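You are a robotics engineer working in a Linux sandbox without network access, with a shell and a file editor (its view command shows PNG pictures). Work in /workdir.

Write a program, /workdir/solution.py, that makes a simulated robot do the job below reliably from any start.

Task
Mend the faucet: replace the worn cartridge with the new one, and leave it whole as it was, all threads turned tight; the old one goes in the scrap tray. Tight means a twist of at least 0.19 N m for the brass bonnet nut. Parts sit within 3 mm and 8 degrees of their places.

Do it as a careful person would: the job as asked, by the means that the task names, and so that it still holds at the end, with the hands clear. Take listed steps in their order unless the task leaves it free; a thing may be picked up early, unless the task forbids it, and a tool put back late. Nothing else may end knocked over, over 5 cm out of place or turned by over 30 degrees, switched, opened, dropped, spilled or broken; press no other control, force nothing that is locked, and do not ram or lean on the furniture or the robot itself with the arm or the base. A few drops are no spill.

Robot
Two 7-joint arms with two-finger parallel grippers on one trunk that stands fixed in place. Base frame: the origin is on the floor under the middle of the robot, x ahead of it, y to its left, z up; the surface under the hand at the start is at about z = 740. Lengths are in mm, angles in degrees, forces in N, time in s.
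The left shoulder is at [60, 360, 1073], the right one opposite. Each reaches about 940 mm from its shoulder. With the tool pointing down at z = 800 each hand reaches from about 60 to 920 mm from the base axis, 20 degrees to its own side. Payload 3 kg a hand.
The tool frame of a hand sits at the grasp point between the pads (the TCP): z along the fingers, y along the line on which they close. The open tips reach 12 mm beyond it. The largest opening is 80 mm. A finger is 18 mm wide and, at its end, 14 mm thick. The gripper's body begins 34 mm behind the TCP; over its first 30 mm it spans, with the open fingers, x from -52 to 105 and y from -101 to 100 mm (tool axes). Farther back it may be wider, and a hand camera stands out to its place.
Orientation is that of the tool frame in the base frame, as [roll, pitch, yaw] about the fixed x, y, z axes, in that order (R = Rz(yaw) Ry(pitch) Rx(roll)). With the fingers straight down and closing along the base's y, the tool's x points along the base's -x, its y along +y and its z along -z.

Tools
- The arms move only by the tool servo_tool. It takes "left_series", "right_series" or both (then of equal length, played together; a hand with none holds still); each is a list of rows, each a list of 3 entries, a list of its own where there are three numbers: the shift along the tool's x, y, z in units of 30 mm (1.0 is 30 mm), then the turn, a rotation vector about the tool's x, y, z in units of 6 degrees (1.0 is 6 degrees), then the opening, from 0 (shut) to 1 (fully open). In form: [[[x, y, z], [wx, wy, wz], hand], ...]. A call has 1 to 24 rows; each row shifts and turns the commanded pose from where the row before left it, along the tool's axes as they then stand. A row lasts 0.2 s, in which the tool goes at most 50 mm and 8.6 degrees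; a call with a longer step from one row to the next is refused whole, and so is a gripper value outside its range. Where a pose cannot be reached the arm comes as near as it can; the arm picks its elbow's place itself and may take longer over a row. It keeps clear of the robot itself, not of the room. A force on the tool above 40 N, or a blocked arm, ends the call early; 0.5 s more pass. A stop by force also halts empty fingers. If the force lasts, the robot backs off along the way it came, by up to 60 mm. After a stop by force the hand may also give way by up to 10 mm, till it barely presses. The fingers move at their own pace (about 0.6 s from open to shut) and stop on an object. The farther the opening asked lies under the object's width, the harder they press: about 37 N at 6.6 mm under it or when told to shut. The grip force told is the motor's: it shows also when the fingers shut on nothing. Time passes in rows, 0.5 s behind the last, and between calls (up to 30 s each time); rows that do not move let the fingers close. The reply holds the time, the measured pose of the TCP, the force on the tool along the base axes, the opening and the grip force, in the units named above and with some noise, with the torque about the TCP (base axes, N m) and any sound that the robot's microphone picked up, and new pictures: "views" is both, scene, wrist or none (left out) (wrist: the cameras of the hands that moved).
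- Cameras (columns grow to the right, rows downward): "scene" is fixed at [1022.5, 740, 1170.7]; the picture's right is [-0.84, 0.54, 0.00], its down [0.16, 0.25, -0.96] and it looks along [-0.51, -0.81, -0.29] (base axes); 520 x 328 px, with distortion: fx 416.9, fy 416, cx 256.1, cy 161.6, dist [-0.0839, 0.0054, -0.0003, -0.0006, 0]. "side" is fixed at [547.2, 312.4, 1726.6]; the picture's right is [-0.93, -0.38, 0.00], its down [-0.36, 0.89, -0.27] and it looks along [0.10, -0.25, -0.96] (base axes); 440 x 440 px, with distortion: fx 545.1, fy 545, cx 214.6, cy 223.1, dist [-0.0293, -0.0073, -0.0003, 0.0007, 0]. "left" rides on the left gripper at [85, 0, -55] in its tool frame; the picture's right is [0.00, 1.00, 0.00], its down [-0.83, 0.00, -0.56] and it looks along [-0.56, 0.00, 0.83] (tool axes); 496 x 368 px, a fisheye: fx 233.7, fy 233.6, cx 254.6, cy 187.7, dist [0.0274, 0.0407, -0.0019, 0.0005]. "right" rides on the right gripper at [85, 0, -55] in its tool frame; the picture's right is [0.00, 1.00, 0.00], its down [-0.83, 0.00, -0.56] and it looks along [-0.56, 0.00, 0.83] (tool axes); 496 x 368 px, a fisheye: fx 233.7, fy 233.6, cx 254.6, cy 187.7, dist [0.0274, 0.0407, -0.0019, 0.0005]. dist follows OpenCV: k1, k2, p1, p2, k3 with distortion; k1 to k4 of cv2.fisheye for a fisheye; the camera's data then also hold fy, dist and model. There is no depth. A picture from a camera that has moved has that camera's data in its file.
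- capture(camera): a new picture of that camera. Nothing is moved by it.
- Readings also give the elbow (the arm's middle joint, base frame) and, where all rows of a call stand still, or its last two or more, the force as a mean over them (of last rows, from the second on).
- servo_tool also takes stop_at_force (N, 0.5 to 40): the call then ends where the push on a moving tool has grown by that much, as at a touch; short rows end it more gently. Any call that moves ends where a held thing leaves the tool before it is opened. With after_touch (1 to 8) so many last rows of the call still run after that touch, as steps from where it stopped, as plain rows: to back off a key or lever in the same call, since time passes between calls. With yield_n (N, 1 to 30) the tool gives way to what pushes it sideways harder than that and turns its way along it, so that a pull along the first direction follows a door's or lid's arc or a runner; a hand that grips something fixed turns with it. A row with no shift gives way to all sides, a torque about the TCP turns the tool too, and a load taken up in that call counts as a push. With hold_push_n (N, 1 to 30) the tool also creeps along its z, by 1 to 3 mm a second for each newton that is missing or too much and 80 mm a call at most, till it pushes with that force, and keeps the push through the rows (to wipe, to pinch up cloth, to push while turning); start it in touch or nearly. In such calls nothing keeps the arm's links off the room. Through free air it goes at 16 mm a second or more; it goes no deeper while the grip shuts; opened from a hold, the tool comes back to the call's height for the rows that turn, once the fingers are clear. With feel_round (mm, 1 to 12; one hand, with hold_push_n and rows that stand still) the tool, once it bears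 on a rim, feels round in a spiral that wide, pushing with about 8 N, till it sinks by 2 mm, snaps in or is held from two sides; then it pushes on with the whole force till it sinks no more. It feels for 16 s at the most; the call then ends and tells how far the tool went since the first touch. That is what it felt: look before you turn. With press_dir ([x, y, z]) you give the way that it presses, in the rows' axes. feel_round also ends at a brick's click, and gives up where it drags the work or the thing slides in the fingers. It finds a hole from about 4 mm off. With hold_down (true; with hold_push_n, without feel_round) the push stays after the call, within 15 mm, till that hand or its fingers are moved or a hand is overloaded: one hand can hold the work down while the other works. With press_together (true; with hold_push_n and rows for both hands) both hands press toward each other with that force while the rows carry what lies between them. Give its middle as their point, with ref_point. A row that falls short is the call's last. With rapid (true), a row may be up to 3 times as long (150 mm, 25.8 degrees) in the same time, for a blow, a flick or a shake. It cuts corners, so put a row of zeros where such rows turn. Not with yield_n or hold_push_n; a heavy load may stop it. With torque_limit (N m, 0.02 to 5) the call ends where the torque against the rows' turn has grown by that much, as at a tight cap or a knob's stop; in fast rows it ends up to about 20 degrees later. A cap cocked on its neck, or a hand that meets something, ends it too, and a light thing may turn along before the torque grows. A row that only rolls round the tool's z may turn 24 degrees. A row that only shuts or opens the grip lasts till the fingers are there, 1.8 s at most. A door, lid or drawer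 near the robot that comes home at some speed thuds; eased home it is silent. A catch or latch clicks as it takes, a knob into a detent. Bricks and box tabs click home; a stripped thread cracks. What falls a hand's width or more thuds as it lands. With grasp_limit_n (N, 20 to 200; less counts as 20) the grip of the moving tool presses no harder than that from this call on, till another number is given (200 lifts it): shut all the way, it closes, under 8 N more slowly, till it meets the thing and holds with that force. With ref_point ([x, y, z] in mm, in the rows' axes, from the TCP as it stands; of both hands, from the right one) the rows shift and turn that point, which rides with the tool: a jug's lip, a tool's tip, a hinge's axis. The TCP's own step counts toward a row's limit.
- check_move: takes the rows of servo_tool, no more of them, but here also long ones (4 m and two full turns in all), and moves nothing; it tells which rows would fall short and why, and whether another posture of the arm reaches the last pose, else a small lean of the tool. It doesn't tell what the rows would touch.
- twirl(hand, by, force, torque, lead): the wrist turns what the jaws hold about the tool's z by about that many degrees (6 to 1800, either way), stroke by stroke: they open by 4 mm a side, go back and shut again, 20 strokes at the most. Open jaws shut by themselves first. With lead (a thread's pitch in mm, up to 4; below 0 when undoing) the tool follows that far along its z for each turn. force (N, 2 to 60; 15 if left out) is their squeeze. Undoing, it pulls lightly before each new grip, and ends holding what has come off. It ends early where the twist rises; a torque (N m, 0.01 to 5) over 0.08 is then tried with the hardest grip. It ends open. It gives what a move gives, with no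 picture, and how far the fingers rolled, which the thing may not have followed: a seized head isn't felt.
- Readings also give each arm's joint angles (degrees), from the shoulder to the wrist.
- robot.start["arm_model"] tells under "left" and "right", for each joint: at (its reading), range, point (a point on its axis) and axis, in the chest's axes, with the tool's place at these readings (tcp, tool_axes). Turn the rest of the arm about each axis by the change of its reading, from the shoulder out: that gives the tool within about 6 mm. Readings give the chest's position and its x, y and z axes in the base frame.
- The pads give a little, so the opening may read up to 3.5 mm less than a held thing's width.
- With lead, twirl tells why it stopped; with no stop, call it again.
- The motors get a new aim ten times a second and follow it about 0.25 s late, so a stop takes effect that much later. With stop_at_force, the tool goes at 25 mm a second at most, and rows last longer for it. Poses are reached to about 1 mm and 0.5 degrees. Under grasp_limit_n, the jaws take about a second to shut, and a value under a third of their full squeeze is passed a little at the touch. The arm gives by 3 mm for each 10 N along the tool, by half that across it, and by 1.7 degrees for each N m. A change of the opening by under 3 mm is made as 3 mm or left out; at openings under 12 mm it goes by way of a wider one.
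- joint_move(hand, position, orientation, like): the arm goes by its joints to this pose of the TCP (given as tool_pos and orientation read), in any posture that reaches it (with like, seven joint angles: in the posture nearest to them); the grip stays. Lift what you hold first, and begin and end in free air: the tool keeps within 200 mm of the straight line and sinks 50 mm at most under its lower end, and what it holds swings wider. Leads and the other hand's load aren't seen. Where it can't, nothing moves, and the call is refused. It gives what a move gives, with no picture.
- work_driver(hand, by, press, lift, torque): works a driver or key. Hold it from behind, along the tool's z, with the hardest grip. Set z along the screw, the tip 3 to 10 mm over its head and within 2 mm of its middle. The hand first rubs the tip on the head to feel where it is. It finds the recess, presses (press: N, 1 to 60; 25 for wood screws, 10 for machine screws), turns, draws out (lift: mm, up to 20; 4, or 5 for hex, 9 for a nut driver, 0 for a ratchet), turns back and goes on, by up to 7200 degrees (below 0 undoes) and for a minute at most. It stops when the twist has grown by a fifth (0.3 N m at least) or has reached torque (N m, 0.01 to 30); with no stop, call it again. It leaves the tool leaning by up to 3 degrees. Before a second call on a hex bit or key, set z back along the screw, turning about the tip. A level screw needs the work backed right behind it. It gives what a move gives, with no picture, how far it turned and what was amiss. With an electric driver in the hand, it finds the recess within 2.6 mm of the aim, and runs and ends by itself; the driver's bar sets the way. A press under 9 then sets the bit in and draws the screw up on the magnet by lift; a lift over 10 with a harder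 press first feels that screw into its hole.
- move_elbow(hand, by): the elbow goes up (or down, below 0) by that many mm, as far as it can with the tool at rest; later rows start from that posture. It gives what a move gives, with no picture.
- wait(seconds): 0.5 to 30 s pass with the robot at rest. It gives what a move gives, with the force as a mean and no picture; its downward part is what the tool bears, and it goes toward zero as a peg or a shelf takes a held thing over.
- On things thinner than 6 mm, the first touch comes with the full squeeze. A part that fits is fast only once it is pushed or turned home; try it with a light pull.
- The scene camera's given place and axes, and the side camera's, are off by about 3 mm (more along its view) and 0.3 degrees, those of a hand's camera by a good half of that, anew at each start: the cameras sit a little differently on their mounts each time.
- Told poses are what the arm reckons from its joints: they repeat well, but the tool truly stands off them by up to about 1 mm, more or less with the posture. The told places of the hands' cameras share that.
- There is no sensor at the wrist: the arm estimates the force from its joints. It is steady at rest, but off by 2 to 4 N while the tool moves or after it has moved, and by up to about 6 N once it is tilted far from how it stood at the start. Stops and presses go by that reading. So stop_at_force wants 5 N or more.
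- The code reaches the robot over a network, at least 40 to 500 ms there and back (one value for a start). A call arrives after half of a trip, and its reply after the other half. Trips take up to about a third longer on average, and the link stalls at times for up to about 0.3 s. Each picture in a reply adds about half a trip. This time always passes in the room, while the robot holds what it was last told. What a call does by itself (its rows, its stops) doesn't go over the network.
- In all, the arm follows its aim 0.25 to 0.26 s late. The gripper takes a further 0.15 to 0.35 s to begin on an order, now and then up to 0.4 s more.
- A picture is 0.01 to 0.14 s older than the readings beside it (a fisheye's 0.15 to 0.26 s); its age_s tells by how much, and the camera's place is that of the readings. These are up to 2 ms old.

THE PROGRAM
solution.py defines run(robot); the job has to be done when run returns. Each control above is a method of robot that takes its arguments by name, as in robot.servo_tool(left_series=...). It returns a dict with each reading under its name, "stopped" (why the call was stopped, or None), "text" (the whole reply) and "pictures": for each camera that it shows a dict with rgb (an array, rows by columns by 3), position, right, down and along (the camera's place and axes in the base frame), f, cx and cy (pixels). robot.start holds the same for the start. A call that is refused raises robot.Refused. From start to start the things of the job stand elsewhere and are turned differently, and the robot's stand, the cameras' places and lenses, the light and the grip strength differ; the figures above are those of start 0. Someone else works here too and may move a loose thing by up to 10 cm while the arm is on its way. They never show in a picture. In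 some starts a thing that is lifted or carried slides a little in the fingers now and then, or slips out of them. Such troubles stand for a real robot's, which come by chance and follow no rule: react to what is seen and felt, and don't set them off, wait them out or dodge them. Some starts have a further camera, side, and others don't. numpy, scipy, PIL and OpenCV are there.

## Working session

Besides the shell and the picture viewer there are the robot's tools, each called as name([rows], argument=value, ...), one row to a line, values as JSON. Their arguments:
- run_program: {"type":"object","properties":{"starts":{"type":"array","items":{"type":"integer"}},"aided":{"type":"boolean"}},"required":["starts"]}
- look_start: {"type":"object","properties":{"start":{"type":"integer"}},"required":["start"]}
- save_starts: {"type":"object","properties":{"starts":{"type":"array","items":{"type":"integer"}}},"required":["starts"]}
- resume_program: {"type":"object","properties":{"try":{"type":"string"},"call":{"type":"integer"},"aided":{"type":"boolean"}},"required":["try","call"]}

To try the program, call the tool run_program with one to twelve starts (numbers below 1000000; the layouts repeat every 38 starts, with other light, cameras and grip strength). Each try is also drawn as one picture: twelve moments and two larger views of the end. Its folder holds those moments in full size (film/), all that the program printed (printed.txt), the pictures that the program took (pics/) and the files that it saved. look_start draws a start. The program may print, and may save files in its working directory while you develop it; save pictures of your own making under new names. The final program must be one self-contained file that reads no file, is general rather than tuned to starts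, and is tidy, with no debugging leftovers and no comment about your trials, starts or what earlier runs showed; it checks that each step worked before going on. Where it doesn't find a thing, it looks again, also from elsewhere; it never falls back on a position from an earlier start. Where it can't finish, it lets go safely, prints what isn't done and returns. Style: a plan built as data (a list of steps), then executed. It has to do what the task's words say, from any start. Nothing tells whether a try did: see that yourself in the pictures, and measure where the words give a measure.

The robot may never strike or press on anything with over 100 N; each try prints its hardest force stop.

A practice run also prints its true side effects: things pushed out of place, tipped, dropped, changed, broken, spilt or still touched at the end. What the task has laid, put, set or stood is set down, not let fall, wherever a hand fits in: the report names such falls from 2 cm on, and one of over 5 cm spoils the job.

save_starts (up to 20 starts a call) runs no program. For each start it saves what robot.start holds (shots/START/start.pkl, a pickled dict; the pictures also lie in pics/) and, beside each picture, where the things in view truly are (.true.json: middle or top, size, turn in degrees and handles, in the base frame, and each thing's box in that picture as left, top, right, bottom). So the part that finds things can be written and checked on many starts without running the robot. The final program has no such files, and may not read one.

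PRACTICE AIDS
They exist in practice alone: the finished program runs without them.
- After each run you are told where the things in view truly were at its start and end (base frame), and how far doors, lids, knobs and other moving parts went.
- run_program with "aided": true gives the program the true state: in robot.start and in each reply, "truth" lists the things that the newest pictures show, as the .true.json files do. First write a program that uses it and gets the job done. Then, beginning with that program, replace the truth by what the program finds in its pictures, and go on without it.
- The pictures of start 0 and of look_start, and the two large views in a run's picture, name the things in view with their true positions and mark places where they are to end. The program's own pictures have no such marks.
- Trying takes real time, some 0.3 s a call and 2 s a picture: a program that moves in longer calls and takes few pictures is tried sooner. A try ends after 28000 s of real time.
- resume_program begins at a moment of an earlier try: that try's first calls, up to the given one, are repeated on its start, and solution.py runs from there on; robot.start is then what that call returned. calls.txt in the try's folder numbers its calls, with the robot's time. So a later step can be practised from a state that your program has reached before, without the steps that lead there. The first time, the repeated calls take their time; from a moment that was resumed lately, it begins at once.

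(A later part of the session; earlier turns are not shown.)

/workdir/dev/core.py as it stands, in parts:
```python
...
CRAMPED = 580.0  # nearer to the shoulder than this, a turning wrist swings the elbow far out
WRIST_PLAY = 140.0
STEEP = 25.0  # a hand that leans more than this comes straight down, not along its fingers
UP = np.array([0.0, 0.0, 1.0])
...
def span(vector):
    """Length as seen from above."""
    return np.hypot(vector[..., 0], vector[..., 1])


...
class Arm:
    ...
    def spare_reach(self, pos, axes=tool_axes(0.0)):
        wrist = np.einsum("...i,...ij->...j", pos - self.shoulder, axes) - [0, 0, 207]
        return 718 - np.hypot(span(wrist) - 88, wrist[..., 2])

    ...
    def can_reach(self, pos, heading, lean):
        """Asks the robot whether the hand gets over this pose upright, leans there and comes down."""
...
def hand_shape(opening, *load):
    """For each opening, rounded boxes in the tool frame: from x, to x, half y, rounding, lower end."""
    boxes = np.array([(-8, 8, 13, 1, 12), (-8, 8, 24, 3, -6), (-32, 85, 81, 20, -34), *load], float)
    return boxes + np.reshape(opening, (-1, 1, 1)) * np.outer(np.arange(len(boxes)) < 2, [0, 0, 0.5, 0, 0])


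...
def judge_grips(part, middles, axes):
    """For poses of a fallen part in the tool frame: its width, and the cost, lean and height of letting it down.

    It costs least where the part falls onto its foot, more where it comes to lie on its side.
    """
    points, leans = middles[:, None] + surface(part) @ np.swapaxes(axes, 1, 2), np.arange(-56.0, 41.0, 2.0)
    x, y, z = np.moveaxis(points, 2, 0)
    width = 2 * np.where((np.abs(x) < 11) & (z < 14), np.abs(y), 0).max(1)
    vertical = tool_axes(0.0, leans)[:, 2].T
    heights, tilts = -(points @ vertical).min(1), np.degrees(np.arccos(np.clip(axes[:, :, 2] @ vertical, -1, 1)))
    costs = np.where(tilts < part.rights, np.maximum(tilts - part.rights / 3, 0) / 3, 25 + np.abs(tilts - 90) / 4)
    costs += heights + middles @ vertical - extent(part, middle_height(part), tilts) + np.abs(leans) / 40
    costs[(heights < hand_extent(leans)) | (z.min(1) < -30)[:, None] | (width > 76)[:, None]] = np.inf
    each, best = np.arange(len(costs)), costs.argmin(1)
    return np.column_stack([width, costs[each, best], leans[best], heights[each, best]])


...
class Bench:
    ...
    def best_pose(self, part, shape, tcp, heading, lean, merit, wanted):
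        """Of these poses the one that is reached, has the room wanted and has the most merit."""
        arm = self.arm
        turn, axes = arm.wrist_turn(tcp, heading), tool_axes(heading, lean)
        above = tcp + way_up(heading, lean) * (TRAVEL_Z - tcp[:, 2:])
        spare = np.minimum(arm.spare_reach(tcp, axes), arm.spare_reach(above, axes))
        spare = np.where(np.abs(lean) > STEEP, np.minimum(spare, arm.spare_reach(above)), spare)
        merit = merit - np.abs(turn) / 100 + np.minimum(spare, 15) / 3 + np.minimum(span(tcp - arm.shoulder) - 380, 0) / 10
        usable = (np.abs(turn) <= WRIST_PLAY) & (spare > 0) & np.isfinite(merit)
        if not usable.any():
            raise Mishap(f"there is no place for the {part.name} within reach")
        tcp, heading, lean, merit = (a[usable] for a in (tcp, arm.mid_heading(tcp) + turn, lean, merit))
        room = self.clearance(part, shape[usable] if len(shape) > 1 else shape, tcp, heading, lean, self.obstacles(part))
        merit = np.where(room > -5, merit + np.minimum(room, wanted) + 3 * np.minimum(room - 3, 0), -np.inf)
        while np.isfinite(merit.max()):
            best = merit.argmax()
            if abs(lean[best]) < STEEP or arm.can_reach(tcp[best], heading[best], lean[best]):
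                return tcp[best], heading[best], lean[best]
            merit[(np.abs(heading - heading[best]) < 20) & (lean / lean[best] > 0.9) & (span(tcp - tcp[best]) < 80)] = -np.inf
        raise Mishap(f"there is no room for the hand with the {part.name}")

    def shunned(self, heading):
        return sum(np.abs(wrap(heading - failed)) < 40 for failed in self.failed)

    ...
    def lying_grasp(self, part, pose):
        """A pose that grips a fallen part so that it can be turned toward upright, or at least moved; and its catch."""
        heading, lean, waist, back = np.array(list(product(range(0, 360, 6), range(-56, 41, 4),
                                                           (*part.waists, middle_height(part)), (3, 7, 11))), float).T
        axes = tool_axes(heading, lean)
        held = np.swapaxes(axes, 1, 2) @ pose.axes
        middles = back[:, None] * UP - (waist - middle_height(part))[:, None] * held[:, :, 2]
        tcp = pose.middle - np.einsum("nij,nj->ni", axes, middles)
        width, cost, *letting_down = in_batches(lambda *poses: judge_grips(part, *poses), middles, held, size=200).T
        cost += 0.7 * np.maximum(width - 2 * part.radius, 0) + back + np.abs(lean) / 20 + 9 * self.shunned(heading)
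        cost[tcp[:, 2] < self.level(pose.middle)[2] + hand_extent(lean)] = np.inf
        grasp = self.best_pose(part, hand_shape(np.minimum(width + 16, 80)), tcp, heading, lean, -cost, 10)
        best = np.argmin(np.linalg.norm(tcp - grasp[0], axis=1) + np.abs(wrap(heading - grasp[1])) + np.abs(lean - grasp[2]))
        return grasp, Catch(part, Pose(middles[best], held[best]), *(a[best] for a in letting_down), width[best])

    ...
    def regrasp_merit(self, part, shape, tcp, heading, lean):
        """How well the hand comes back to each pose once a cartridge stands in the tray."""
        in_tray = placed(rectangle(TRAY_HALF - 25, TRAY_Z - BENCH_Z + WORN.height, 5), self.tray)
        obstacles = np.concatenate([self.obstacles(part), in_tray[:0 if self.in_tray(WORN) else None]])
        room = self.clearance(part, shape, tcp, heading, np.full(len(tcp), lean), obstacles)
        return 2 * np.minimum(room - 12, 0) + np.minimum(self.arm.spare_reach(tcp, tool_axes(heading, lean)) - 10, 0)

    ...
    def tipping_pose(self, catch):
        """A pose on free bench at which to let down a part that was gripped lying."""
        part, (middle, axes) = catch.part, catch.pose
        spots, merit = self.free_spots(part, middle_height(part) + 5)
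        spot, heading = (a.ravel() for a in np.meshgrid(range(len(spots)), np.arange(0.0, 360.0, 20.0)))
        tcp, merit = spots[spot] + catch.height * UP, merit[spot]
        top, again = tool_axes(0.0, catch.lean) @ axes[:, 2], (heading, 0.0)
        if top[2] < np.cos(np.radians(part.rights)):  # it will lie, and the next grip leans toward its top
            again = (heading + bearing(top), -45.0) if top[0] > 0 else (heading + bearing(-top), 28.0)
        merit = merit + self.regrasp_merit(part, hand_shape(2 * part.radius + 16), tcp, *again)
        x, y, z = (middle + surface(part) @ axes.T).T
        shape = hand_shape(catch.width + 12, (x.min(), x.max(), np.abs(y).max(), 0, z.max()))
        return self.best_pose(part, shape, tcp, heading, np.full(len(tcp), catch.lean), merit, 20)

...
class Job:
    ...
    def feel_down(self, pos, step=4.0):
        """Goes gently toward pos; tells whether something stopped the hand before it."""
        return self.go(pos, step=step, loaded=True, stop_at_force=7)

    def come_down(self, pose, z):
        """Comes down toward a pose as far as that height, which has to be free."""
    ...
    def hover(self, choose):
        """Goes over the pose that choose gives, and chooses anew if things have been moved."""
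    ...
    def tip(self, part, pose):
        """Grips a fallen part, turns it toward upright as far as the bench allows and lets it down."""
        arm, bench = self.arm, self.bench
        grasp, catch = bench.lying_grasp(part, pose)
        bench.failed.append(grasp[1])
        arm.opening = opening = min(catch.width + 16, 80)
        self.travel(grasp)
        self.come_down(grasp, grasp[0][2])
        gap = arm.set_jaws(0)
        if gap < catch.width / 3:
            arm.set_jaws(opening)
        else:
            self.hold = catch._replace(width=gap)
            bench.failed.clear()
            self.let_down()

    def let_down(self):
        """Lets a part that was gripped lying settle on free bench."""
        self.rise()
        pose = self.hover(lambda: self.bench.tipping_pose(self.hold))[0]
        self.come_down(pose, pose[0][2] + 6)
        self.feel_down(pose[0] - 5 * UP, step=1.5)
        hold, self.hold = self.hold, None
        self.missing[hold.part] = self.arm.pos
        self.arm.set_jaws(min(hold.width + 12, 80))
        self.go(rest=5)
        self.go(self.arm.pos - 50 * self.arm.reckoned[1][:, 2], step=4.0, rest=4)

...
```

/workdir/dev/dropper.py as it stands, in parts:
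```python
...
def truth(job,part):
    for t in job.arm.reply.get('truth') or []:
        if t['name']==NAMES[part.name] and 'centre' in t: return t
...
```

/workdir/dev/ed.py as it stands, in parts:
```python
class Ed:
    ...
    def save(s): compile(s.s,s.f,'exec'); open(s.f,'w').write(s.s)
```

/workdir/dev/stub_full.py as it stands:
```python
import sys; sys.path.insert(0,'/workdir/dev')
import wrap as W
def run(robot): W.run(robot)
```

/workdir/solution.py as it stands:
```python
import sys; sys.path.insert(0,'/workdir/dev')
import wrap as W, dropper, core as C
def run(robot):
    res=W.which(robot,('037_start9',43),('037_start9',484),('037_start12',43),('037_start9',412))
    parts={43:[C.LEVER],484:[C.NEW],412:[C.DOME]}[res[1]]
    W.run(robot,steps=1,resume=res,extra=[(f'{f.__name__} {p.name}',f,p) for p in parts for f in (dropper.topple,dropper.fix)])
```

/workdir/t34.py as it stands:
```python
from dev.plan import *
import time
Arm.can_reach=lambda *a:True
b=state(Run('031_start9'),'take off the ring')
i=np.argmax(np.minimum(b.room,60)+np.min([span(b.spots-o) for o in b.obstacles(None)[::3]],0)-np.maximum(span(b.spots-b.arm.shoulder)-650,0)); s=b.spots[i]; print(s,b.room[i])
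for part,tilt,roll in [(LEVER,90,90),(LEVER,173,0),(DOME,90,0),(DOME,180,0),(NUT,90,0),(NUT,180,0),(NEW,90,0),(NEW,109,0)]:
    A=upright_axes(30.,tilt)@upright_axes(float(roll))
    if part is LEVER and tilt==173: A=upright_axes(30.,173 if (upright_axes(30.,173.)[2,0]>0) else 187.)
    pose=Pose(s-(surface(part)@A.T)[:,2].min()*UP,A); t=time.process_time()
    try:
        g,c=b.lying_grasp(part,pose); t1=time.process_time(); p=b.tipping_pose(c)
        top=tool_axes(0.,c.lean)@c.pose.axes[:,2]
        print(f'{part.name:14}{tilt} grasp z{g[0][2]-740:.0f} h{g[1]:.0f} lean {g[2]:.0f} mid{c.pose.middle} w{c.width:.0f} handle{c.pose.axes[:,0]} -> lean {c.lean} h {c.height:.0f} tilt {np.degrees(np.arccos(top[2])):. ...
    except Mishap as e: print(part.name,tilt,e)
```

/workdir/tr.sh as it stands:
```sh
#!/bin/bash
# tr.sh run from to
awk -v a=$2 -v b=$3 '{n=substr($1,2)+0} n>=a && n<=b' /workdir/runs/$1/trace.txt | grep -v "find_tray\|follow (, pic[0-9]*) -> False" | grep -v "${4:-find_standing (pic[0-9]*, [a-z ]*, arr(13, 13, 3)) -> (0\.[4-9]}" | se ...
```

```bash
cd /workdir; cat > hist.py <<'E'
import sys
from dev.an import *
r=Run(sys.argv[1]); last=None; out=[]
for n in range(int(sys.argv[3]),min(int(sys.argv[4]),len(r.L['calls']))+1):
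    t=r.truth(n,sys.argv[2])
    if t and (t['centre'],t['tilt'])!=last: last=(t['centre'],t['tilt']); out.append(f"{n}:{[int(x) for x in t['centre']]}t{t['tilt']}y{t['yaw']:.0f}")
print(' '.join(out))
E
./tr.sh 047_start12 75 127 | cut -c1-250 | grep -v "find_standing\|mv1[45] "; python3 hist.py 047_start12 lever 74 130; ./tr.sh 048_start9 43 170 | cut -c1-250 | grep -v "find_standing\|mv1[45] "; python3 hist.py 048_start9 lever 43 170
```

```text
[75]    mv8 t141.7 [583.3, -227.1, 766.0] [179.8, -52.1, -40.0] F[0.5, 1.6, -1.4] Tz-0.19 g45.2 {'saf': 7} STOP row 7 : force 
[76]    mv1 t142.8 [583.4, -227.1, 766.0] [179.8, -52.1, -40.0] F[1.0, 1.5, -1.6] Tz-0.18 g57.1   
[77]    mv6 t144.6 [583.3, -227.1, 766.0] [179.8, -52.1, -40.0] F[0.9, 1.5, -1.4] Tz-0.2 g57.1   
[78]    mv17 t148.6 [552.4, -202.4, 796.9] [179.8, -52.1, -40.0] F[-1.6, -1.2, -2.1] Tz-0.02 g57.1   
[78] > locate (, lever)
[79]    mv4 t149.9 [551.8, -202.3, 934.6] [-179.5, -51.8, -40.0] F[-0.1, 0.7, -4.1] Tz-0.25 g57.1   
[80]    mv7 t151.9 [552.1, -200.7, 934.2] [-179.9, -0.2, -39.9] F[0.5, -1.2, -0.4] Tz-0.22 g57.1   
[81]    mv10 t154.5 [626.5, -216.2, 934.8] [-180.0, 0.1, 14.3] F[-2.2, -1.3, 0.7] Tz-0.23 g57.1   
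[88] find_lying ((pic82, pic84, pic86, pic88), lever) -> (0.35, Pose([ 605.6  -222.52  763.32] tilt86 top>2 x[-0.05  0.99  0.15])) 6.6s
[88] > tip (, lever, Pose([ 605.6  -222.52  763.32] tilt86 top>2 x[-0.05  0.99  0.15]))
[88] best_pose (, lever, 10) -> ([ 605.6  -222.52  766.32], 66.00, 0.00)
[88] lying_grasp (, lever, Pose([ 605.6  -222.52  763.32] tilt86 top>2 x[-0.05  0.99  0.15])) -> (([ 605.6  -222.52  766.32], 66.00, 0.00), Catch(lever,[0. 0. 3.],up[-0.44 -0.9  -0.07],lean-8,h25.6,w4
[89]    mv20 t178.0 [605.5, -222.5, 934.8] [-179.9, -0.1, -113.9] F[-0.7, -1.5, -0.2] Tz-0.18 g57.1   
[90]    mv3 t179.1 [605.1, -221.7, 847.3] [-179.9, 0.0, -114.0] F[-0.8, -2.8, 1.4] Tz-0.15 g57.1   
[91]    mv21 t183.9 [606.0, -222.3, 767.3] [-179.9, 0.0, -114.0] F[-0.9, 0.7, 1.7] Tz-0.15 g57.1 {'saf': 7}  
[92]    mv1 t185.5 [605.4, -222.7, 767.2] [-180.0, -0.1, -114.1] F[-2.7, -0.4, 1.2] Tz-0.06 g27.9   
[92] > let_down ()
[93]    mv5 t187.1 [605.7, -222.3, 936.1] [179.9, -0.2, -114.2] F[-0.9, -1.0, -3.1] Tz-0.33 g27.9   
[93] best_pose (, lever, 20) -> ([ 606.36 -250.55  765.59], -40.00, -8.00)
[94]    mv16 t191.7 [624.8, -265.9, 935.6] [179.8, -8.1, 140.2] F[0.6, -0.1, -0.1] Tz-0.16 g27.9   
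[96]    mv3 t193.1 [616.3, -258.9, 856.0] [179.7, -8.0, 140.2] F[-0.8, -1.0, -1.2] Tz-0.13 g27.9   
[97]    mv22 t198.1 [607.5, -251.5, 770.6] [179.8, -8.1, 139.7] F[0.9, -1.0, 1.2] Tz-0.15 g27.9 {'saf': 7}  
[98]    mv8 t200.0 [607.1, -251.2, 766.9] [179.8, -8.1, 139.7] F[1.7, -0.6, 1.0] Tz-0.08 g27.9 {'saf': 7} STOP row 7 : force 
[99]    mv1 t201.0 [607.0, -251.2, 766.8] [179.8, -8.1, 139.7] F[1.6, -0.4, 1.1] Tz-0.07 g40.1   
[100]    mv6 t202.7 [607.1, -251.2, 766.9] [179.8, -8.1, 139.7] F[1.5, -0.4, 1.1] Tz-0.07 g40.1   
[101]    mv17 t206.7 [611.8, -254.6, 815.3] [-179.9, -7.9, 140.0] F[-0.2, -0.2, -2.2] Tz-0.24 g40.1   
[101] > locate (, lever)
[102]    mv4 t208.0 [624.8, -265.9, 934.6] [-179.8, -7.9, 140.0] F[-0.3, -1.1, -1.4] Tz-0.21 g40.1   
[103]    mv7 t210.0 [598.2, -206.5, 934.5] [179.9, -0.1, 106.1] F[-0.5, -1.9, 0.9] Tz-0.2 g40.1   
[110] find_lying ((pic104, pic106, pic108, pic110), lever) -> (0.36, Pose([ 609.76 -252.72  763.3 ] tilt90 top>-130 x[ 0.76 -0.65 -0.03])) 5.9s
[110] > tip (, lever, Pose([ 609.76 -252.72  763.3 ] tilt90 top>-130 x[ 0.76 -0.65 -0.03]))
[110] best_pose (, lever, 10) -> ([ 614.32 -247.67  765.97], 60.00, 24.00)
[110] lying_grasp (, lever, Pose([ 609.76 -252.72  763.3 ] tilt90 top>-130 x[ 0.76 -0.65 -0.03])) -> (([ 614.32 -247.67  765.97], 60.00, 24.00), Catch(lever,[ 7.17  1.42 -0.26],up[ 0.9   0.18 -0.41],l
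[111]    mv19 t232.4 [576.4, -312.6, 934.9] [-179.8, 24.0, -120.0] F[0.9, -1.1, -1.5] Tz-0.19 g64.9   
[112]    mv3 t233.6 [596.4, -279.0, 847.0] [179.9, 24.0, -120.1] F[0.1, -0.2, -1.1] Tz-0.22 g64.9   
[113]    mv23 t238.7 [614.5, -247.9, 764.9] [179.9, 24.0, -120.2] F[-0.8, 0.6, 1.9] Tz-0.18 g64.9 {'saf': 7}  
[114]    mv1 t240.4 [614.7, -247.1, 765.1] [179.9, 24.0, -120.2] F[-1.1, 1.0, 1.1] Tz-0.23 g46.2   
[114] > let_down ()
[115]    mv6 t242.1 [576.1, -312.6, 934.1] [179.8, 23.9, -120.2] F[2.2, -0.1, -1.8] Tz-0.07 g46.2   
[116]    check_move None every row is in reach
[116] best_pose (, lever, 20) -> ([ 558.36 -214.55  756.63], 200.00, -44.00)
[117]    mv19 t247.1 [558.6, -214.2, 933.8] [179.8, -0.1, 19.8] F[-1.1, -0.9, -4.1] Tz-0.21 g46.2   
[118]    mv7 t249.2 [558.0, -215.4, 934.6] [-179.9, -44.1, 20.2] F[0.6, -1.0, -1.4] Tz-0.1 g46.2   
[120]    mv3 t251.0 [559.6, -214.1, 903.4] [179.8, -43.6, 20.5] F[-0.8, -0.3, -2.6] Tz-0.12 g46.2   
[120] PRINT   mishap the arm was stopped (out of reach)
[120] > let_down ()
[121]    mv1 t251.7 [559.5, -213.9, 934.5] [-179.9, -43.3, 20.1] F[0.6, -1.1, -2.3] Tz-0.08 g46.2   
[122]    mv6 t253.6 [558.8, -214.5, 936.0] [-179.7, -0.1, 20.1] F[0.2, -0.2, -1.2] Tz-0.23 g46.2   
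[123]    check_move None every row is in reach
[123] best_pose (, lever, 20) -> ([ 558.36 -214.55  756.63], 200.00, -44.00)
[124]    mv1 t255.1 [559.2, -214.2, 934.9] [-179.8, -0.1, 20.1] F[0.3, -0.7, -0.2] Tz-0.19 g46.2   
[125]    mv7 t257.4 [558.4, -214.9, 935.3] [-179.9, -43.7, 20.1] F[-1.4, -1.0, -3.7] Tz-0.11 g46.2   
[127]    mv3 t259.2 [558.8, -214.7, 905.1] [180.0, -43.5, 19.7] F[-1.5, -1.6, 0.6] Tz-0.06 g46.2   
[127] PRINT   mishap the arm was stopped (out of reach)
[127] PRINT   END ([559.0, -180.0, 918.0], 23) est None
[127] PRINT The faucet is mended.
74:[604, -237, 802]t94y-147 75:[604, -236, 796]t94y-145 76:[611, -221, 793]t90y-127 78:[608, -188, 765]t90y-86 92:[624, -195, 766]t90y-114 93:[624, -194, 935]t90y-114 94:[646, -292, 930]t90y140 96:[637, -285, 850]t90y140 97:[628, -278, 765]t90y140 98:[628, -278, 761]t90y140 99:[631, -280, 758]t90y139 114:[633, -279, 758]t89y144 115:[595, -345, 927]t89y144 116:[595, -344, 927]t89y144 117:[565, -177, 934]t65y-79 118:[558, -180, 948]t22y-80 120:[560, -179, 916]t22y-80 121:[560, -179, 948]t23y-81 122:[565, -177, 937]t65y-79 123:[565, -177, 936]t65y-79 125:[559, -180, 948]t22y-81 127:[559, -180, 918]t23y-81
[43] STEP fix lever
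[43] > stand_up (, lever)
[43] > locate (, lever)
[51] find_lying ((pic45, pic47, pic49, pic51), lever) -> (0.43, Pose([ 559.05 -133.49  762.06] tilt90 top>-99 x[ 0.99 -0.15 -0.03])) 5.8s
[52]    mv5 t91.7 [527.1, -165.3, 935.2] [-179.9, 0.0, -138.2] F[0.8, 0.5, 0.2] Tz-0.09 g79.6   
[59] find_lying ((pic53, pic55, pic57, pic59), lever) -> (0.41, Pose([ 559.28 -133.49  761.66] tilt89 top>-98 x[ 0.99 -0.14 -0.03])) 2.2s
[59] > tip (, lever, Pose([ 559.28 -133.49  761.66] tilt89 top>-98 x[ 0.99 -0.14 -0.03]))
[59] best_pose (, lever, 10) -> ([ 559.28 -133.49  764.66], 36.00, 0.00)
[59] lying_grasp (, lever, Pose([ 559.28 -133.49  761.66] tilt89 top>-98 x[ 0.99 -0.14 -0.03])) -> (([ 559.28 -133.49  764.66], 36.00, 0.00), Catch(lever,[0. 0. 3.],up[ 0.7  -0.72 -0.01],lean0,h25.6,w
[60]    mv24 t112.4 [568.6, -143.5, 935.4] [179.9, 0.0, 134.5] F[1.0, 1.3, -0.5] Tz-0.04 g68.8   
[61]    mv12 t115.5 [559.1, -133.5, 934.8] [-179.8, 0.0, -143.9] F[0.2, 0.7, -0.8] Tz-0.01 g68.8   
[62]    mv3 t116.7 [559.3, -133.7, 847.2] [-179.8, 0.0, -144.0] F[-0.4, 0.8, 0.5] Tz-0.03 g68.8   
[63]    mv21 t121.6 [559.5, -133.6, 765.3] [-179.8, 0.0, -144.0] F[-0.3, -0.1, 0.4] Tz-0.13 g68.8 {'saf': 7}  
[64]    mv1 t123.4 [557.5, -140.2, 767.3] [-179.6, -0.2, -145.2] F[0.3, -12.1, 0.1] Tz-0.61 g37.6   
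[64] > let_down ()
[65]    mv5 t124.7 [559.9, -133.2, 867.0] [-179.9, 0.0, -143.7] F[0.0, -1.2, -0.3] Tz-0.16 g0.0  STOP row 4 : the held thing left the tool; the commanded pose is now the measured one 
[65] PRINT   mishap the arm was stopped (row 4 : the held thing left the tool; the commanded pose is now the measured one)
[66]    mv1 t126.2 [559.9, -133.3, 866.9] [-179.9, 0.0, -143.7] F[-0.3, -1.2, -0.1] Tz-0.18 g79.6   
[66] > stand_up (, lever)
[66] > locate (, lever)
[67]    mv2 t127.2 [559.6, -133.0, 934.8] [-179.9, 0.0, -143.7] F[-0.7, 0.0, -0.1] Tz-0.05 g79.6   
[68]    mv4 t128.7 [528.1, -165.5, 935.5] [-179.9, -0.1, -138.4] F[2.3, -0.6, -1.7] Tz-0.11 g79.6   
[75] find_lying ((pic69, pic71, pic73, pic75), lever) -> (0.46, Pose([ 539.66 -214.12  754.01] tilt173 top>-17 x[ 0.99 -0.06  0.11])) 5.9s
[76]    mv5 t147.7 [568.8, -248.6, 935.4] [179.9, -0.2, -50.1] F[0.7, 0.7, -0.7] Tz-0.07 g79.6   
[83] find_lying ((pic77, pic79, pic81, pic83), lever) -> (0.41, Pose([ 540.26 -214.19  755.1 ] tilt175 top>-33 x[ 1.   -0.04  0.08])) 2.6s
[83] > tip (, lever, Pose([ 540.26 -214.19  755.1 ] tilt175 top>-33 x[ 1.   -0.04  0.08]))
[83] best_pose (, lever, 10) -> ([ 539.61 -213.04  769.48], -114.00, 12.00)
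[83] lying_grasp (, lever, Pose([ 540.26 -214.19  755.1 ] tilt175 top>-33 x[ 1.   -0.04  0.08])) -> (([ 539.61 -213.04  769.48], -114.00, 12.00), Catch(lever,[ 2.22  1.06 14.23],up[0.19 0.09 0.98],lea
[84]    mv22 t168.2 [554.5, -180.3, 934.9] [179.9, 11.9, 66.1] F[-0.1, 0.2, -1.6] Tz-0.09 g61.6   
[85]    mv3 t169.4 [546.8, -197.5, 846.8] [179.9, 11.9, 66.0] F[1.4, -0.8, -0.1] Tz-0.07 g61.6   
[86]    mv20 t174.1 [539.3, -213.0, 769.0] [179.9, 11.9, 66.0] F[-0.4, 1.2, -0.5] Tz-0.02 g61.6 {'saf': 7}  
[87]    mv1 t176.0 [539.1, -213.1, 768.8] [179.9, 11.9, 66.0] F[-0.3, 0.6, -0.7] Tz-0.03 g45.6   
[87] > let_down ()
[88]    mv5 t177.7 [553.0, -180.9, 933.8] [180.0, 11.9, 66.0] F[-0.3, -0.3, -2.4] Tz-0.1 g45.6   
[89]    check_move None every row is in reach
[89] best_pose (, lever, 20) -> ([523.14 120.17 770.61], 20.00, -56.00)
[90]    mv18 t183.0 [523.8, 119.6, 935.3] [179.9, -0.2, -160.2] F[0.0, -0.8, -0.8] Tz0.01 g45.6   
[91]    mv9 t185.4 [523.3, 120.0, 935.5] [179.8, -56.0, -159.9] F[0.2, 0.3, -3.3] Tz0.01 g45.6   
[93]    mv3 t187.1 [523.8, 119.4, 855.7] [179.9, -55.9, -159.9] F[0.4, 0.6, -2.4] Tz0.01 g45.6   
[94]    mv20 t191.8 [523.6, 120.5, 776.8] [179.8, -55.9, -159.9] F[0.9, 0.3, -1.6] Tz-0.02 g45.6 {'saf': 7}  
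[95]    mv8 t194.0 [523.6, 120.4, 770.1] [179.8, -56.0, -159.9] F[0.7, 1.2, -0.1] Tz0.19 g45.6 {'saf': 7} STOP row 8 : force 
[96]    mv1 t195.2 [523.6, 120.3, 770.1] [179.8, -56.0, -159.9] F[0.7, 0.9, -0.2] Tz0.17 g57.6   
[97]    mv6 t197.1 [523.6, 120.3, 770.1] [179.8, -56.0, -159.8] F[0.8, 1.0, -0.1] Tz0.17 g57.6   
[98]    mv17 t201.1 [561.7, 134.6, 797.7] [179.8, -56.0, -159.9] F[2.4, 0.6, -2.5] Tz0.02 g57.6   
[98] > locate (, lever)
[99]    mv4 t202.6 [561.4, 134.6, 934.9] [-179.6, -56.0, -160.1] F[1.2, 0.5, -2.5] Tz-0.13 g57.6   
[100]    mv8 t204.8 [562.2, 134.8, 934.6] [-179.9, -0.1, -159.9] F[0.3, 0.8, -0.3] Tz-0.01 g57.6   
[101]    mv8 t207.1 [502.3, 79.9, 934.9] [179.9, 0.1, -122.3] F[-1.2, 0.7, -1.1] Tz0.08 g57.6   
[108] find_lying ((pic102, pic104, pic106, pic108), lever) -> (0.25, Pose([483.93 117.12 752.83] tilt176 top>-145 x[-0.11  0.99 -0.04])) 5.9s
[109]    mv4 t225.9 [522.9, 94.6, 934.6] [-179.8, -0.3, -29.7] F[0.9, 0.9, -0.7] Tz-0.14 g57.6   
[116] find_lying ((pic110, pic112, pic114, pic116), lever) -> (0.34, Pose([483.62 117.34 752.98] tilt176 top>170 x[-0.12  0.99  0.02])) 2.5s
[116] > tip (, lever, Pose([483.62 117.34 752.98] tilt176 top>170 x[-0.12  0.99  0.02]))
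[117]    check_move None left hand would fall short: row 18 (row 18: joint 6 at its end (1 is at the shoulder); short by 23.0 mm and 0.0 degrees; another posture of the arm reaches the last pose)
[118]    check_move None every row is in reach
[118] best_pose (, lever, 10) -> ([483.43 118.62 763.5 ], -60.00, 32.00)
[118] lying_grasp (, lever, Pose([483.62 117.34 752.98] tilt176 top>170 x[-0.12  0.99  0.02])) -> (([483.43 118.62 763.5 ], -60.00, 32.00), Catch(lever,[ 4.56 -0.48  9.55],up[ 0.57 -0.06  0.82],lean-5
[119]    mv16 t245.5 [483.2, 118.4, 935.2] [180.0, 0.0, 120.0] F[2.0, 0.3, -0.5] Tz-0.12 g61.6   
[120]    mv6 t247.3 [483.7, 118.6, 934.8] [179.8, 32.1, 119.9] F[0.0, -0.6, 1.4] Tz-0.13 g61.6   
[121]    mv3 t248.6 [482.6, 118.5, 847.3] [179.8, 32.1, 119.8] F[-0.7, 0.4, 2.6] Tz0.03 g61.6   
[122]    mv21 t253.4 [484.0, 118.2, 763.1] [-179.8, 31.6, 120.2] F[-0.4, 0.9, 1.7] Tz-0.06 g61.6 {'saf': 7}  
[123]    mv1 t255.2 [484.0, 118.2, 763.0] [-179.8, 31.6, 120.2] F[-0.6, 0.8, 1.8] Tz-0.05 g45.2   
[123] > let_down ()
[124]    mv5 t256.8 [483.9, 118.5, 934.8] [-179.8, 31.6, 120.1] F[0.8, 0.3, -2.2] Tz-0.01 g44.8   
[125]    mv5 t258.5 [484.1, 118.5, 935.3] [-180.0, 0.3, 120.2] F[-0.8, 0.7, -2.3] Tz-0.06 g44.8   
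[126]    check_move None every row is in reach
[126] best_pose (, lever, 20) -> ([547.14 120.17 765.16], -20.00, -52.00)
[127]    mv6 t261.4 [547.4, 120.0, 934.6] [-179.9, 0.1, 159.8] F[-0.4, 0.5, -2.2] Tz-0.06 g44.8   
[128]    mv8 t263.6 [546.9, 119.9, 934.8] [179.6, -52.2, 160.5] F[0.8, -0.5, -4.2] Tz0.01 g44.8   
[130]    mv3 t265.3 [546.9, 120.2, 855.9] [179.6, -52.1, 160.5] F[-0.3, 0.5, -4.6] Tz0.05 g44.8   
[131]    mv22 t270.3 [546.5, 120.1, 771.1] [-179.6, -52.0, 159.9] F[0.5, 0.5, -3.7] Tz0.12 g44.8 {'saf': 7}  
[132]    mv8 t272.5 [546.5, 120.2, 765.5] [-179.6, -52.1, 159.8] F[2.0, 0.2, -1.6] Tz0.16 g44.8 {'saf': 7} STOP row 8 : force 
[133]    mv1 t273.7 [546.5, 120.2, 765.4] [-179.6, -52.1, 159.9] F[1.9, 0.4, -2.0] Tz0.15 g57.2   
[134]    mv6 t275.6 [546.5, 120.2, 765.5] [-179.6, -52.1, 159.9] F[2.1, 0.4, -1.9] Tz0.17 g57.2   
[135]    mv17 t279.6 [583.3, 106.5, 795.9] [-179.6, -52.1, 159.4] F[-0.4, 1.6, -3.1] Tz0.07 g56.8   
[135] > locate (, lever)
[136]    mv4 t281.1 [583.6, 106.8, 935.2] [-179.5, -51.9, 159.4] F[1.0, -0.1, -3.7] Tz-0.03 g56.8   
[137]    mv7 t283.1 [584.6, 106.6, 935.2] [179.9, 0.3, 160.2] F[0.1, -1.1, 0.6] Tz-0.03 g56.8   
[138]    mv13 t286.4 [527.3, 80.2, 934.4] [-179.9, 0.1, -120.8] F[0.2, 1.3, -0.9] Tz-0.01 g56.8   
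[145] find_lying ((pic139, pic141, pic143, pic145), lever) -> (0.39, Pose([548.3  133.96 762.61] tilt89 top>125 x[ 0.82  0.58 -0.04])) 5.7s
[145] > tip (, lever, Pose([548.3  133.96 762.61] tilt89 top>125 x[ 0.82  0.58 -0.04]))
[145] best_pose (, lever, 10) -> ([552.51 128.14 765.38], -60.00, 16.00)
[145] lying_grasp (, lever, Pose([548.3  133.96 762.61] tilt89 top>125 x[ 0.82  0.58 -0.04])) -> (([552.51 128.14 765.38], -60.00, 16.00), Catch(lever,[ 7.62 -0.74  0.69],up[ 0.95 -0.09 -0.29],lean-46
[146]    mv21 t309.7 [528.5, 170.6, 935.5] [-179.9, 16.1, 119.9] F[0.3, 0.4, -0.9] Tz-0.04 g63.2   
[147]    mv3 t311.0 [541.2, 147.5, 846.8] [-179.9, 16.1, 119.8] F[-0.4, 0.4, 1.3] Tz-0.13 g63.2   
[148]    mv22 t316.0 [552.8, 128.2, 764.6] [-179.9, 16.1, 120.3] F[-0.3, -0.2, 0.3] Tz-0.15 g63.2 {'saf': 7}  
[149]    mv1 t317.8 [552.7, 128.3, 764.6] [-179.9, 16.1, 120.3] F[-0.1, -0.3, 0.4] Tz-0.14 g46.0   
[149] > let_down ()
[150]    mv6 t319.6 [528.1, 170.6, 934.2] [-179.8, 16.0, 120.3] F[0.0, 0.0, -2.0] Tz-0.2 g46.0   
[151]    check_move None every row is in reach
[151] best_pose (, lever, 20) -> ([559.14 108.17 757.75], -200.00, -46.00)
[152]    mv19 t324.8 [559.3, 107.4, 934.8] [-179.9, -0.3, -19.9] F[-0.7, -0.5, -0.7] Tz-0.02 g46.0   
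[153]    mv8 t328.5 [558.6, 109.0, 934.5] [179.8, -45.8, -19.9] F[-1.7, -0.9, 1.2] Tz-0.07 g46.0   
[155]    mv3 t330.3 [559.3, 108.2, 855.4] [179.8, -45.8, -19.9] F[0.7, -0.2, 1.1] Tz0.08 g46.0   
[156]    mv24 t335.7 [559.0, 107.9, 762.9] [-179.7, -46.2, -20.3] F[-0.5, -1.0, 2.4] Tz0.09 g46.0 {'saf': 7}  
[157]    mv8 t337.8 [559.2, 107.8, 757.0] [-179.6, -46.2, -20.4] F[-1.4, -1.3, 2.6] Tz0.14 g46.0 {'saf': 7} STOP row 7 : force 
[158]    mv1 t339.1 [559.3, 107.8, 756.8] [-179.6, -46.1, -20.4] F[-1.5, -1.4, 2.9] Tz0.15 g58.0   
[159]    mv6 t340.9 [559.3, 107.8, 756.8] [-179.6, -46.1, -20.4] F[-1.5, -1.6, 2.9] Tz0.15 g58.0   
[160]    mv17 t345.0 [525.8, 120.4, 791.5] [-179.7, -46.1, -20.3] F[0.1, -0.3, 1.6] Tz-0.09 g58.0   
[160] > locate (, lever)
[161]    mv5 t346.6 [525.8, 121.1, 934.8] [-179.9, -45.9, -20.0] F[0.5, -1.4, 1.6] Tz0.06 g58.0   
[162]    mv7 t348.8 [525.2, 119.7, 935.3] [179.8, -0.1, -20.1] F[1.2, 0.1, 0.8] Tz-0.02 g58.0   
[163]    mv5 t350.5 [599.9, 88.8, 934.6] [-180.0, 0.0, -26.7] F[1.6, -0.6, 0.2] Tz-0.06 g58.0   
[170] find_lying ((pic164, pic166, pic168, pic170), lever) -> (0.41, Pose([562.01 108.77 753.34] tilt1 top>130 x[ 0.24 -0.97  0.02])) 5.3s
[170] PRINT   END ([570.0, 75.0, 760.0], 0) est [562.01 108.77 740.  ]
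[170] PRINT The faucet is mended.
43:[592, -145, 758]t90y171 64:[588, -144, 760]t90y-173 65:[574, -217, 755]t172y176 66:[575, -217, 754]t174y176 87:[574, -216, 754]t174y176 88:[588, -184, 918]t174y176 89:[589, -184, 919]t174y176 90:[499, 146, 923]t165y-52 91:[494, 145, 941]t110y-68 92:[494, 145, 940]t110y-68 93:[495, 145, 861]t110y-68 94:[495, 145, 782]t110y-68 95:[495, 146, 775]t109y-68 96:[479, 151, 748]t180y-82 123:[479, 152, 748]t180y-82 124:[479, 152, 920]t180y-82 125:[478, 155, 939]t149y-85 126:[478, 155, 938]t149y-85 127:[519, 144, 938]t149y-45 128:[534, 138, 965]t96y-94 129:[534, 139, 965]t96y-94 130:[534, 138, 886]t96y-94 131:[534, 139, 801]t97y-94 132:[533, 139, 795]t96y-94 133:[543, 152, 789]t92y-107 135:[573, 159, 758]t90y-145 150:[548, 201, 927]t90y-145 151:[549, 201, 927]t90y-145 152:[564, 70, 933]t74y77 153:[560, 73, 945]t29y80 155:[561, 72, 866]t29y80 156:[560, 72, 774]t28y80 157:[560, 72, 768]t27y79 158:[560, 71, 768]t12y91 160:[570, 75, 760]t0y104
```

```bash
cd /workdir; python3 - <<'E'
from dev.an import *
r=Run('047_start12')
for n in (115,116,117,118,120,123,127):
    c=r.L['calls'][n-1]; print(n,c[0],c[2].get('right_joint angles'),c[2].get('right_elbow'),c[2]['text'].split('\n')[-1][:300])
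print(r.L['start']['arm_model']['right']['range'])
E
```

```text
115 servo_tool [-5.7, 4.0, 8.8, 139.3, 41.5, 29.9, -92.0] [164.1, -358.0, 1383.1] chest axes: [[1.0, 0.0, -0.0003], [0.0, 1.0, 0.0], [0.0003, 0.0, 1.0]]
116 check_move None None every row is in reach
117 servo_tool [-1.8, 6.8, 18.2, 132.7, -3.6, 40.7, -180.9] [175.9, -338.1, 1377.1] chest axes: [[1.0, 0.0, -0.0001], [0.0, 1.0, 0.0], [0.0001, 0.0, 1.0]]
118 servo_tool [-37.3, 15.8, 56.8, 155.0, 16.7, -29.5, -205.1] [205.1, -383.9, 1364.9] chest axes: [[1.0, 0.0, -0.0001], [0.0, 1.0, 0.0002], [0.0001, -0.0002, 1.0]]
120 servo_tool [-4.6, 16.4, 19.9, 154.2, 0.4, -32.9, -188.4] [224.8, -345.1, 1354.0] chest axes: [[1.0, 0.0, 0.0], [0.0, 1.0, 0.0], [0.0, 0.0, 1.0]]
123 check_move None None every row is in reach
127 servo_tool [-3.3, 15.7, 18.6, 154.4, 0.3, -32.6, -187.3] [222.0, -343.0, 1356.0] chest axes: [[1.0, 0.0, -0.0001], [0.0, 1.0, 0.0], [0.0001, 0.0, 1.0]]
[[-164.0, 164.0], [-99.0, 99.0], [-164.0, 164.0], [6.0, 174.0], [-164.0, 164.0], [-33.0, 179.0], [-209.0, 119.0]]
```

```bash
cd /workdir; cat > e1.py <<'E'
from dev.ed import Ed
e=Ed()
e.rep('''        merit = merit - np.abs(turn) / 100 + np.minimum(spare, 15) / 3 + np.minimum(span(tcp - arm.shoulder) - 380, 0) / 10
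''','''        folded = 380 + 1.5 * np.abs(lean) - span(tcp - WRIST * axes[:, :, 2] - arm.shoulder)
        merit = merit - np.abs(turn) / 100 + np.minimum(spare, 15) / 3 - np.maximum(folded, 0) / 7
''')
e.rep("- [0, 0, 207]","- [0, 0, WRIST]")
e.rep('''WRIST_PLAY = 140.0
''','''WRIST = 207.0  # how far it is behind the TCP
WRIST_PLAY = 140.0  # how far it may turn from the middle of its range
''')
e.rep("arm.can_reach(tcp[best], heading[best], lean[best]):","arm.can_reach(tcp[best], heading[best], 1.08 * lean[best]):")
e.rep('''25 + np.abs(tilts - 90) / 4)
''','''25 + np.abs(tilts - 85) / 3)
''')
e.rep('''        cost += 0.7 * np.maximum(width - 2 * part.radius, 0) + back + np.abs(lean) / 20 + 9 * self.shunned(heading)
''','''        askew = np.abs(np.sin(2 * np.arcsin(np.clip(held[:, 1, 2], -1, 1))))  # the jaws meet neither its wall nor its ends
        cost += 0.7 * np.maximum(width - 2 * part.radius, 0) + 25 * askew ** 2 + back + np.abs(lean) / 20
        cost += 9 * self.shunned(heading)
''')
e.rep('''        merit = merit + self.regrasp_merit(part, hand_shape(2 * part.radius + 16), tcp, *again)
''','''        merit = merit + self.regrasp_merit(part, hand_shape(2 * part.radius + 16), tcp, *again) - 25 * self.shunned(heading)
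''')
e.rep('''        if gap < catch.width / 3:
''','''        if abs(gap - catch.width) > 7:
''')
e.rep('''        pose = self.hover(lambda: self.bench.tipping_pose(self.hold))[0]
        self.come_down(pose, pose[0][2] + 6)
        self.feel_down(pose[0] - 5 * UP, step=1.5)
''','''        pose = self.hover(lambda: self.bench.tipping_pose(self.hold))[0]
        self.bench.failed.append(pose[1])
        self.come_down(pose, pose[0][2] + 6)
        self.feel_down(pose[0] - 5 * UP, step=1.5)
        self.bench.failed.clear()
''')
e.save()
E
python3 e1.py; python3 t34.py
```

```text
[198.9  360.14 740.  ] 0.0
lever         90 grasp z25 h30 lean 8 mid[11.39 -0.    1.4 ] w45 handle[-0.  1. -0.] -> lean -46.0 h 17 tilt 36 | [606.9  192.14 757.33] 1.2s 0.4s
lever         173 grasp z29 h-54 lean -56 mid[-9.38 -1.39  9.5 ] w48 handle[ 0.16 -0.99  0.02] -> lean 32.0 h 26 tilt 93 | [534.9  120.14 765.93] 1.3s 0.9s
dome          90 grasp z31 h30 lean 4 mid[ 8.98 -0.    2.37] w56 handle[-0.07  0.   -1.  ] -> lean -56.0 h 29 tilt 30 | [ 474.9  -143.86  768.67] 1.2s 0.3s
dome          180 grasp z35 h-6 lean -56 mid[-7.46 -0.    8.03] w56 handle[ 0.45 -0.59  0.67] -> lean 36.0 h 31 tilt 88 | [642.9  228.14 770.78] 1.4s 0.7s
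nut           90 grasp z28 h30 lean 4 mid[ 6.48 -0.    2.55] w50 handle[-0.07  0.   -1.  ] -> lean -54.0 h 27 tilt 32 | [ 438.9  -119.86  766.78] 1.5s 0.4s
nut           180 grasp z29 h-6 lean -56 mid[-5.39 -0.    6.63] w49 handle[ 0.45 -0.59  0.67] -> lean 34.0 h 27 tilt 90 | [390.9  -47.86 767.15] 1.3s 0.7s
new cartridge 90 grasp z20 h30 lean 16 mid[ 6.73 -0.    1.07] w35 handle[-0.28  0.   -0.96] -> lean -56.0 h 36 tilt 18 | [510.9   84.14 775.56] 1.9s 0.2s
new cartridge 109 grasp z27 h30 lean -24 mid[16.82 -0.   18.69] w35 handle[ 0.68 -0.   -0.73] -> lean -48.0 h 20 tilt 85 | [642.9  216.14 760.46] 1.9s 0.3s
```

resume_program(try="037_start9", call=484, aided=true)

```text
start 9: the program ran to its end; ended at 1424 s after 53 calls; force stops 0; side effects: none; picture: runs/049_start9/film.png
truly, at the start (base frame, mm): new cartridge middle [510.0, -20.0, 777.0], turned -27.0 degrees; faucet lever middle [644.0, -35.0, 879.0], turned -135.0 degrees; chrome dome middle [619.0, -60.0, 834.0], turned -135.0 degrees; scrap tray top [717.0, 122.0, 744.0], turned -132.0 degrees; blue liner tile middle [745.0, 250.0, 748.0], turned -45.0 degrees; scrap tray middle [717.0, 122.0, 752.0], turned -132.0 degrees; green tile middle [764.0, 320.0, 745.0], turned -135.0 degrees; patterned tile middle [820.0, 264.0, 745.0], turned 45.0 degrees; green tile middle [820.0, 376.0, 745.0], turned -135.0 degrees; blue liner tile middle [841.0, 155.0, 748.0], turned -45.0 degrees
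truly, at the end (base frame, mm): new cartridge middle [547.0, 83.0, 777.0], turned -115.0 degrees; faucet lever middle [592.0, -145.0, 758.0], turned 171.0 degrees; brass bonnet nut middle [619.0, -60.0, 833.0], turned -135.0 degrees; chrome dome middle [498.0, -122.0, 764.0], turned 143.0 degrees; worn cartridge middle [620.0, -61.0, 839.0], turned -135.0 degrees; scrap tray top [717.0, 122.0, 744.0], turned -132.0 degrees; scrap tray middle [717.0, 122.0, 752.0], turned -132.0 degrees; blue liner tile middle [745.0, 250.0, 748.0], turned -45.0 degrees; blue liner tile middle [841.0, 155.0, 748.0], turned -45.0 degrees; green tile middle [764.0, 320.0, 745.0], turned -135.0 degrees; patterned tile middle [820.0, 264.0, 745.0], turned 45.0 degrees; long white tile middle [894.0, 190.0, 745.0], turned -45.0 degrees
[537]   END ([547.0, 83.0, 777.0], 0) est [545.3   83.99 740.  ]
[537] The faucet is mended.
```

resume_program(try="037_start9", call=43, aided=true)

```text
start 9: the program ran to its end; ended at 297 s after 96 calls; force stops 0; side effects: none; picture: runs/050_start9/film.png
truly, at the start (base frame, mm): new cartridge middle [510.0, -20.0, 777.0], turned -27.0 degrees; faucet lever middle [644.0, -35.0, 879.0], turned -135.0 degrees; chrome dome middle [619.0, -60.0, 834.0], turned -135.0 degrees; scrap tray top [717.0, 122.0, 744.0], turned -132.0 degrees; blue liner tile middle [745.0, 250.0, 748.0], turned -45.0 degrees; scrap tray middle [717.0, 122.0, 752.0], turned -132.0 degrees; green tile middle [764.0, 320.0, 745.0], turned -135.0 degrees; patterned tile middle [820.0, 264.0, 745.0], turned 45.0 degrees; green tile middle [820.0, 376.0, 745.0], turned -135.0 degrees; blue liner tile middle [841.0, 155.0, 748.0], turned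 -45.0 degrees
truly, at the end (base frame, mm): new cartridge middle [510.0, -20.0, 777.0], turned -27.0 degrees; limit ring middle [619.0, -60.0, 844.0], turned -135.0 degrees; faucet lever middle [583.0, 148.0, 760.0], turned -131.0 degrees; brass bonnet nut middle [619.0, -60.0, 833.0], turned -135.0 degrees; chrome dome middle [619.0, -60.0, 834.0], turned -135.0 degrees; worn cartridge middle [620.0, -61.0, 839.0], turned -135.0 degrees; scrap tray top [717.0, 122.0, 744.0], turned -132.0 degrees; scrap tray middle [717.0, 122.0, 752.0], turned -132.0 degrees; blue liner tile middle [745.0, 250.0, 748.0], turned -45.0 degrees; blue liner tile middle [841.0, 155.0, 748.0], turned -45.0 degrees; green tile middle [764.0, 320.0, 745.0], turned -135.0 degrees; patterned tile middle [820.0, 264.0, 745.0], turned 45.0 degrees; long white tile middle [894.0, 190.0, 745.0], turned -45.0 degrees; green tile middle [820.0, 376.0, 745.0], turned -135.0 degrees
[139]   END ([583.0, 148.0, 760.0], 0) est [560.77 121.96 740.  ]
[139] The faucet is mended.
```

```bash
cd /workdir; cp dev/stub_full.py solution.py; cp dev/core.py dev/core_v6.py
```

```text
(no output)
```

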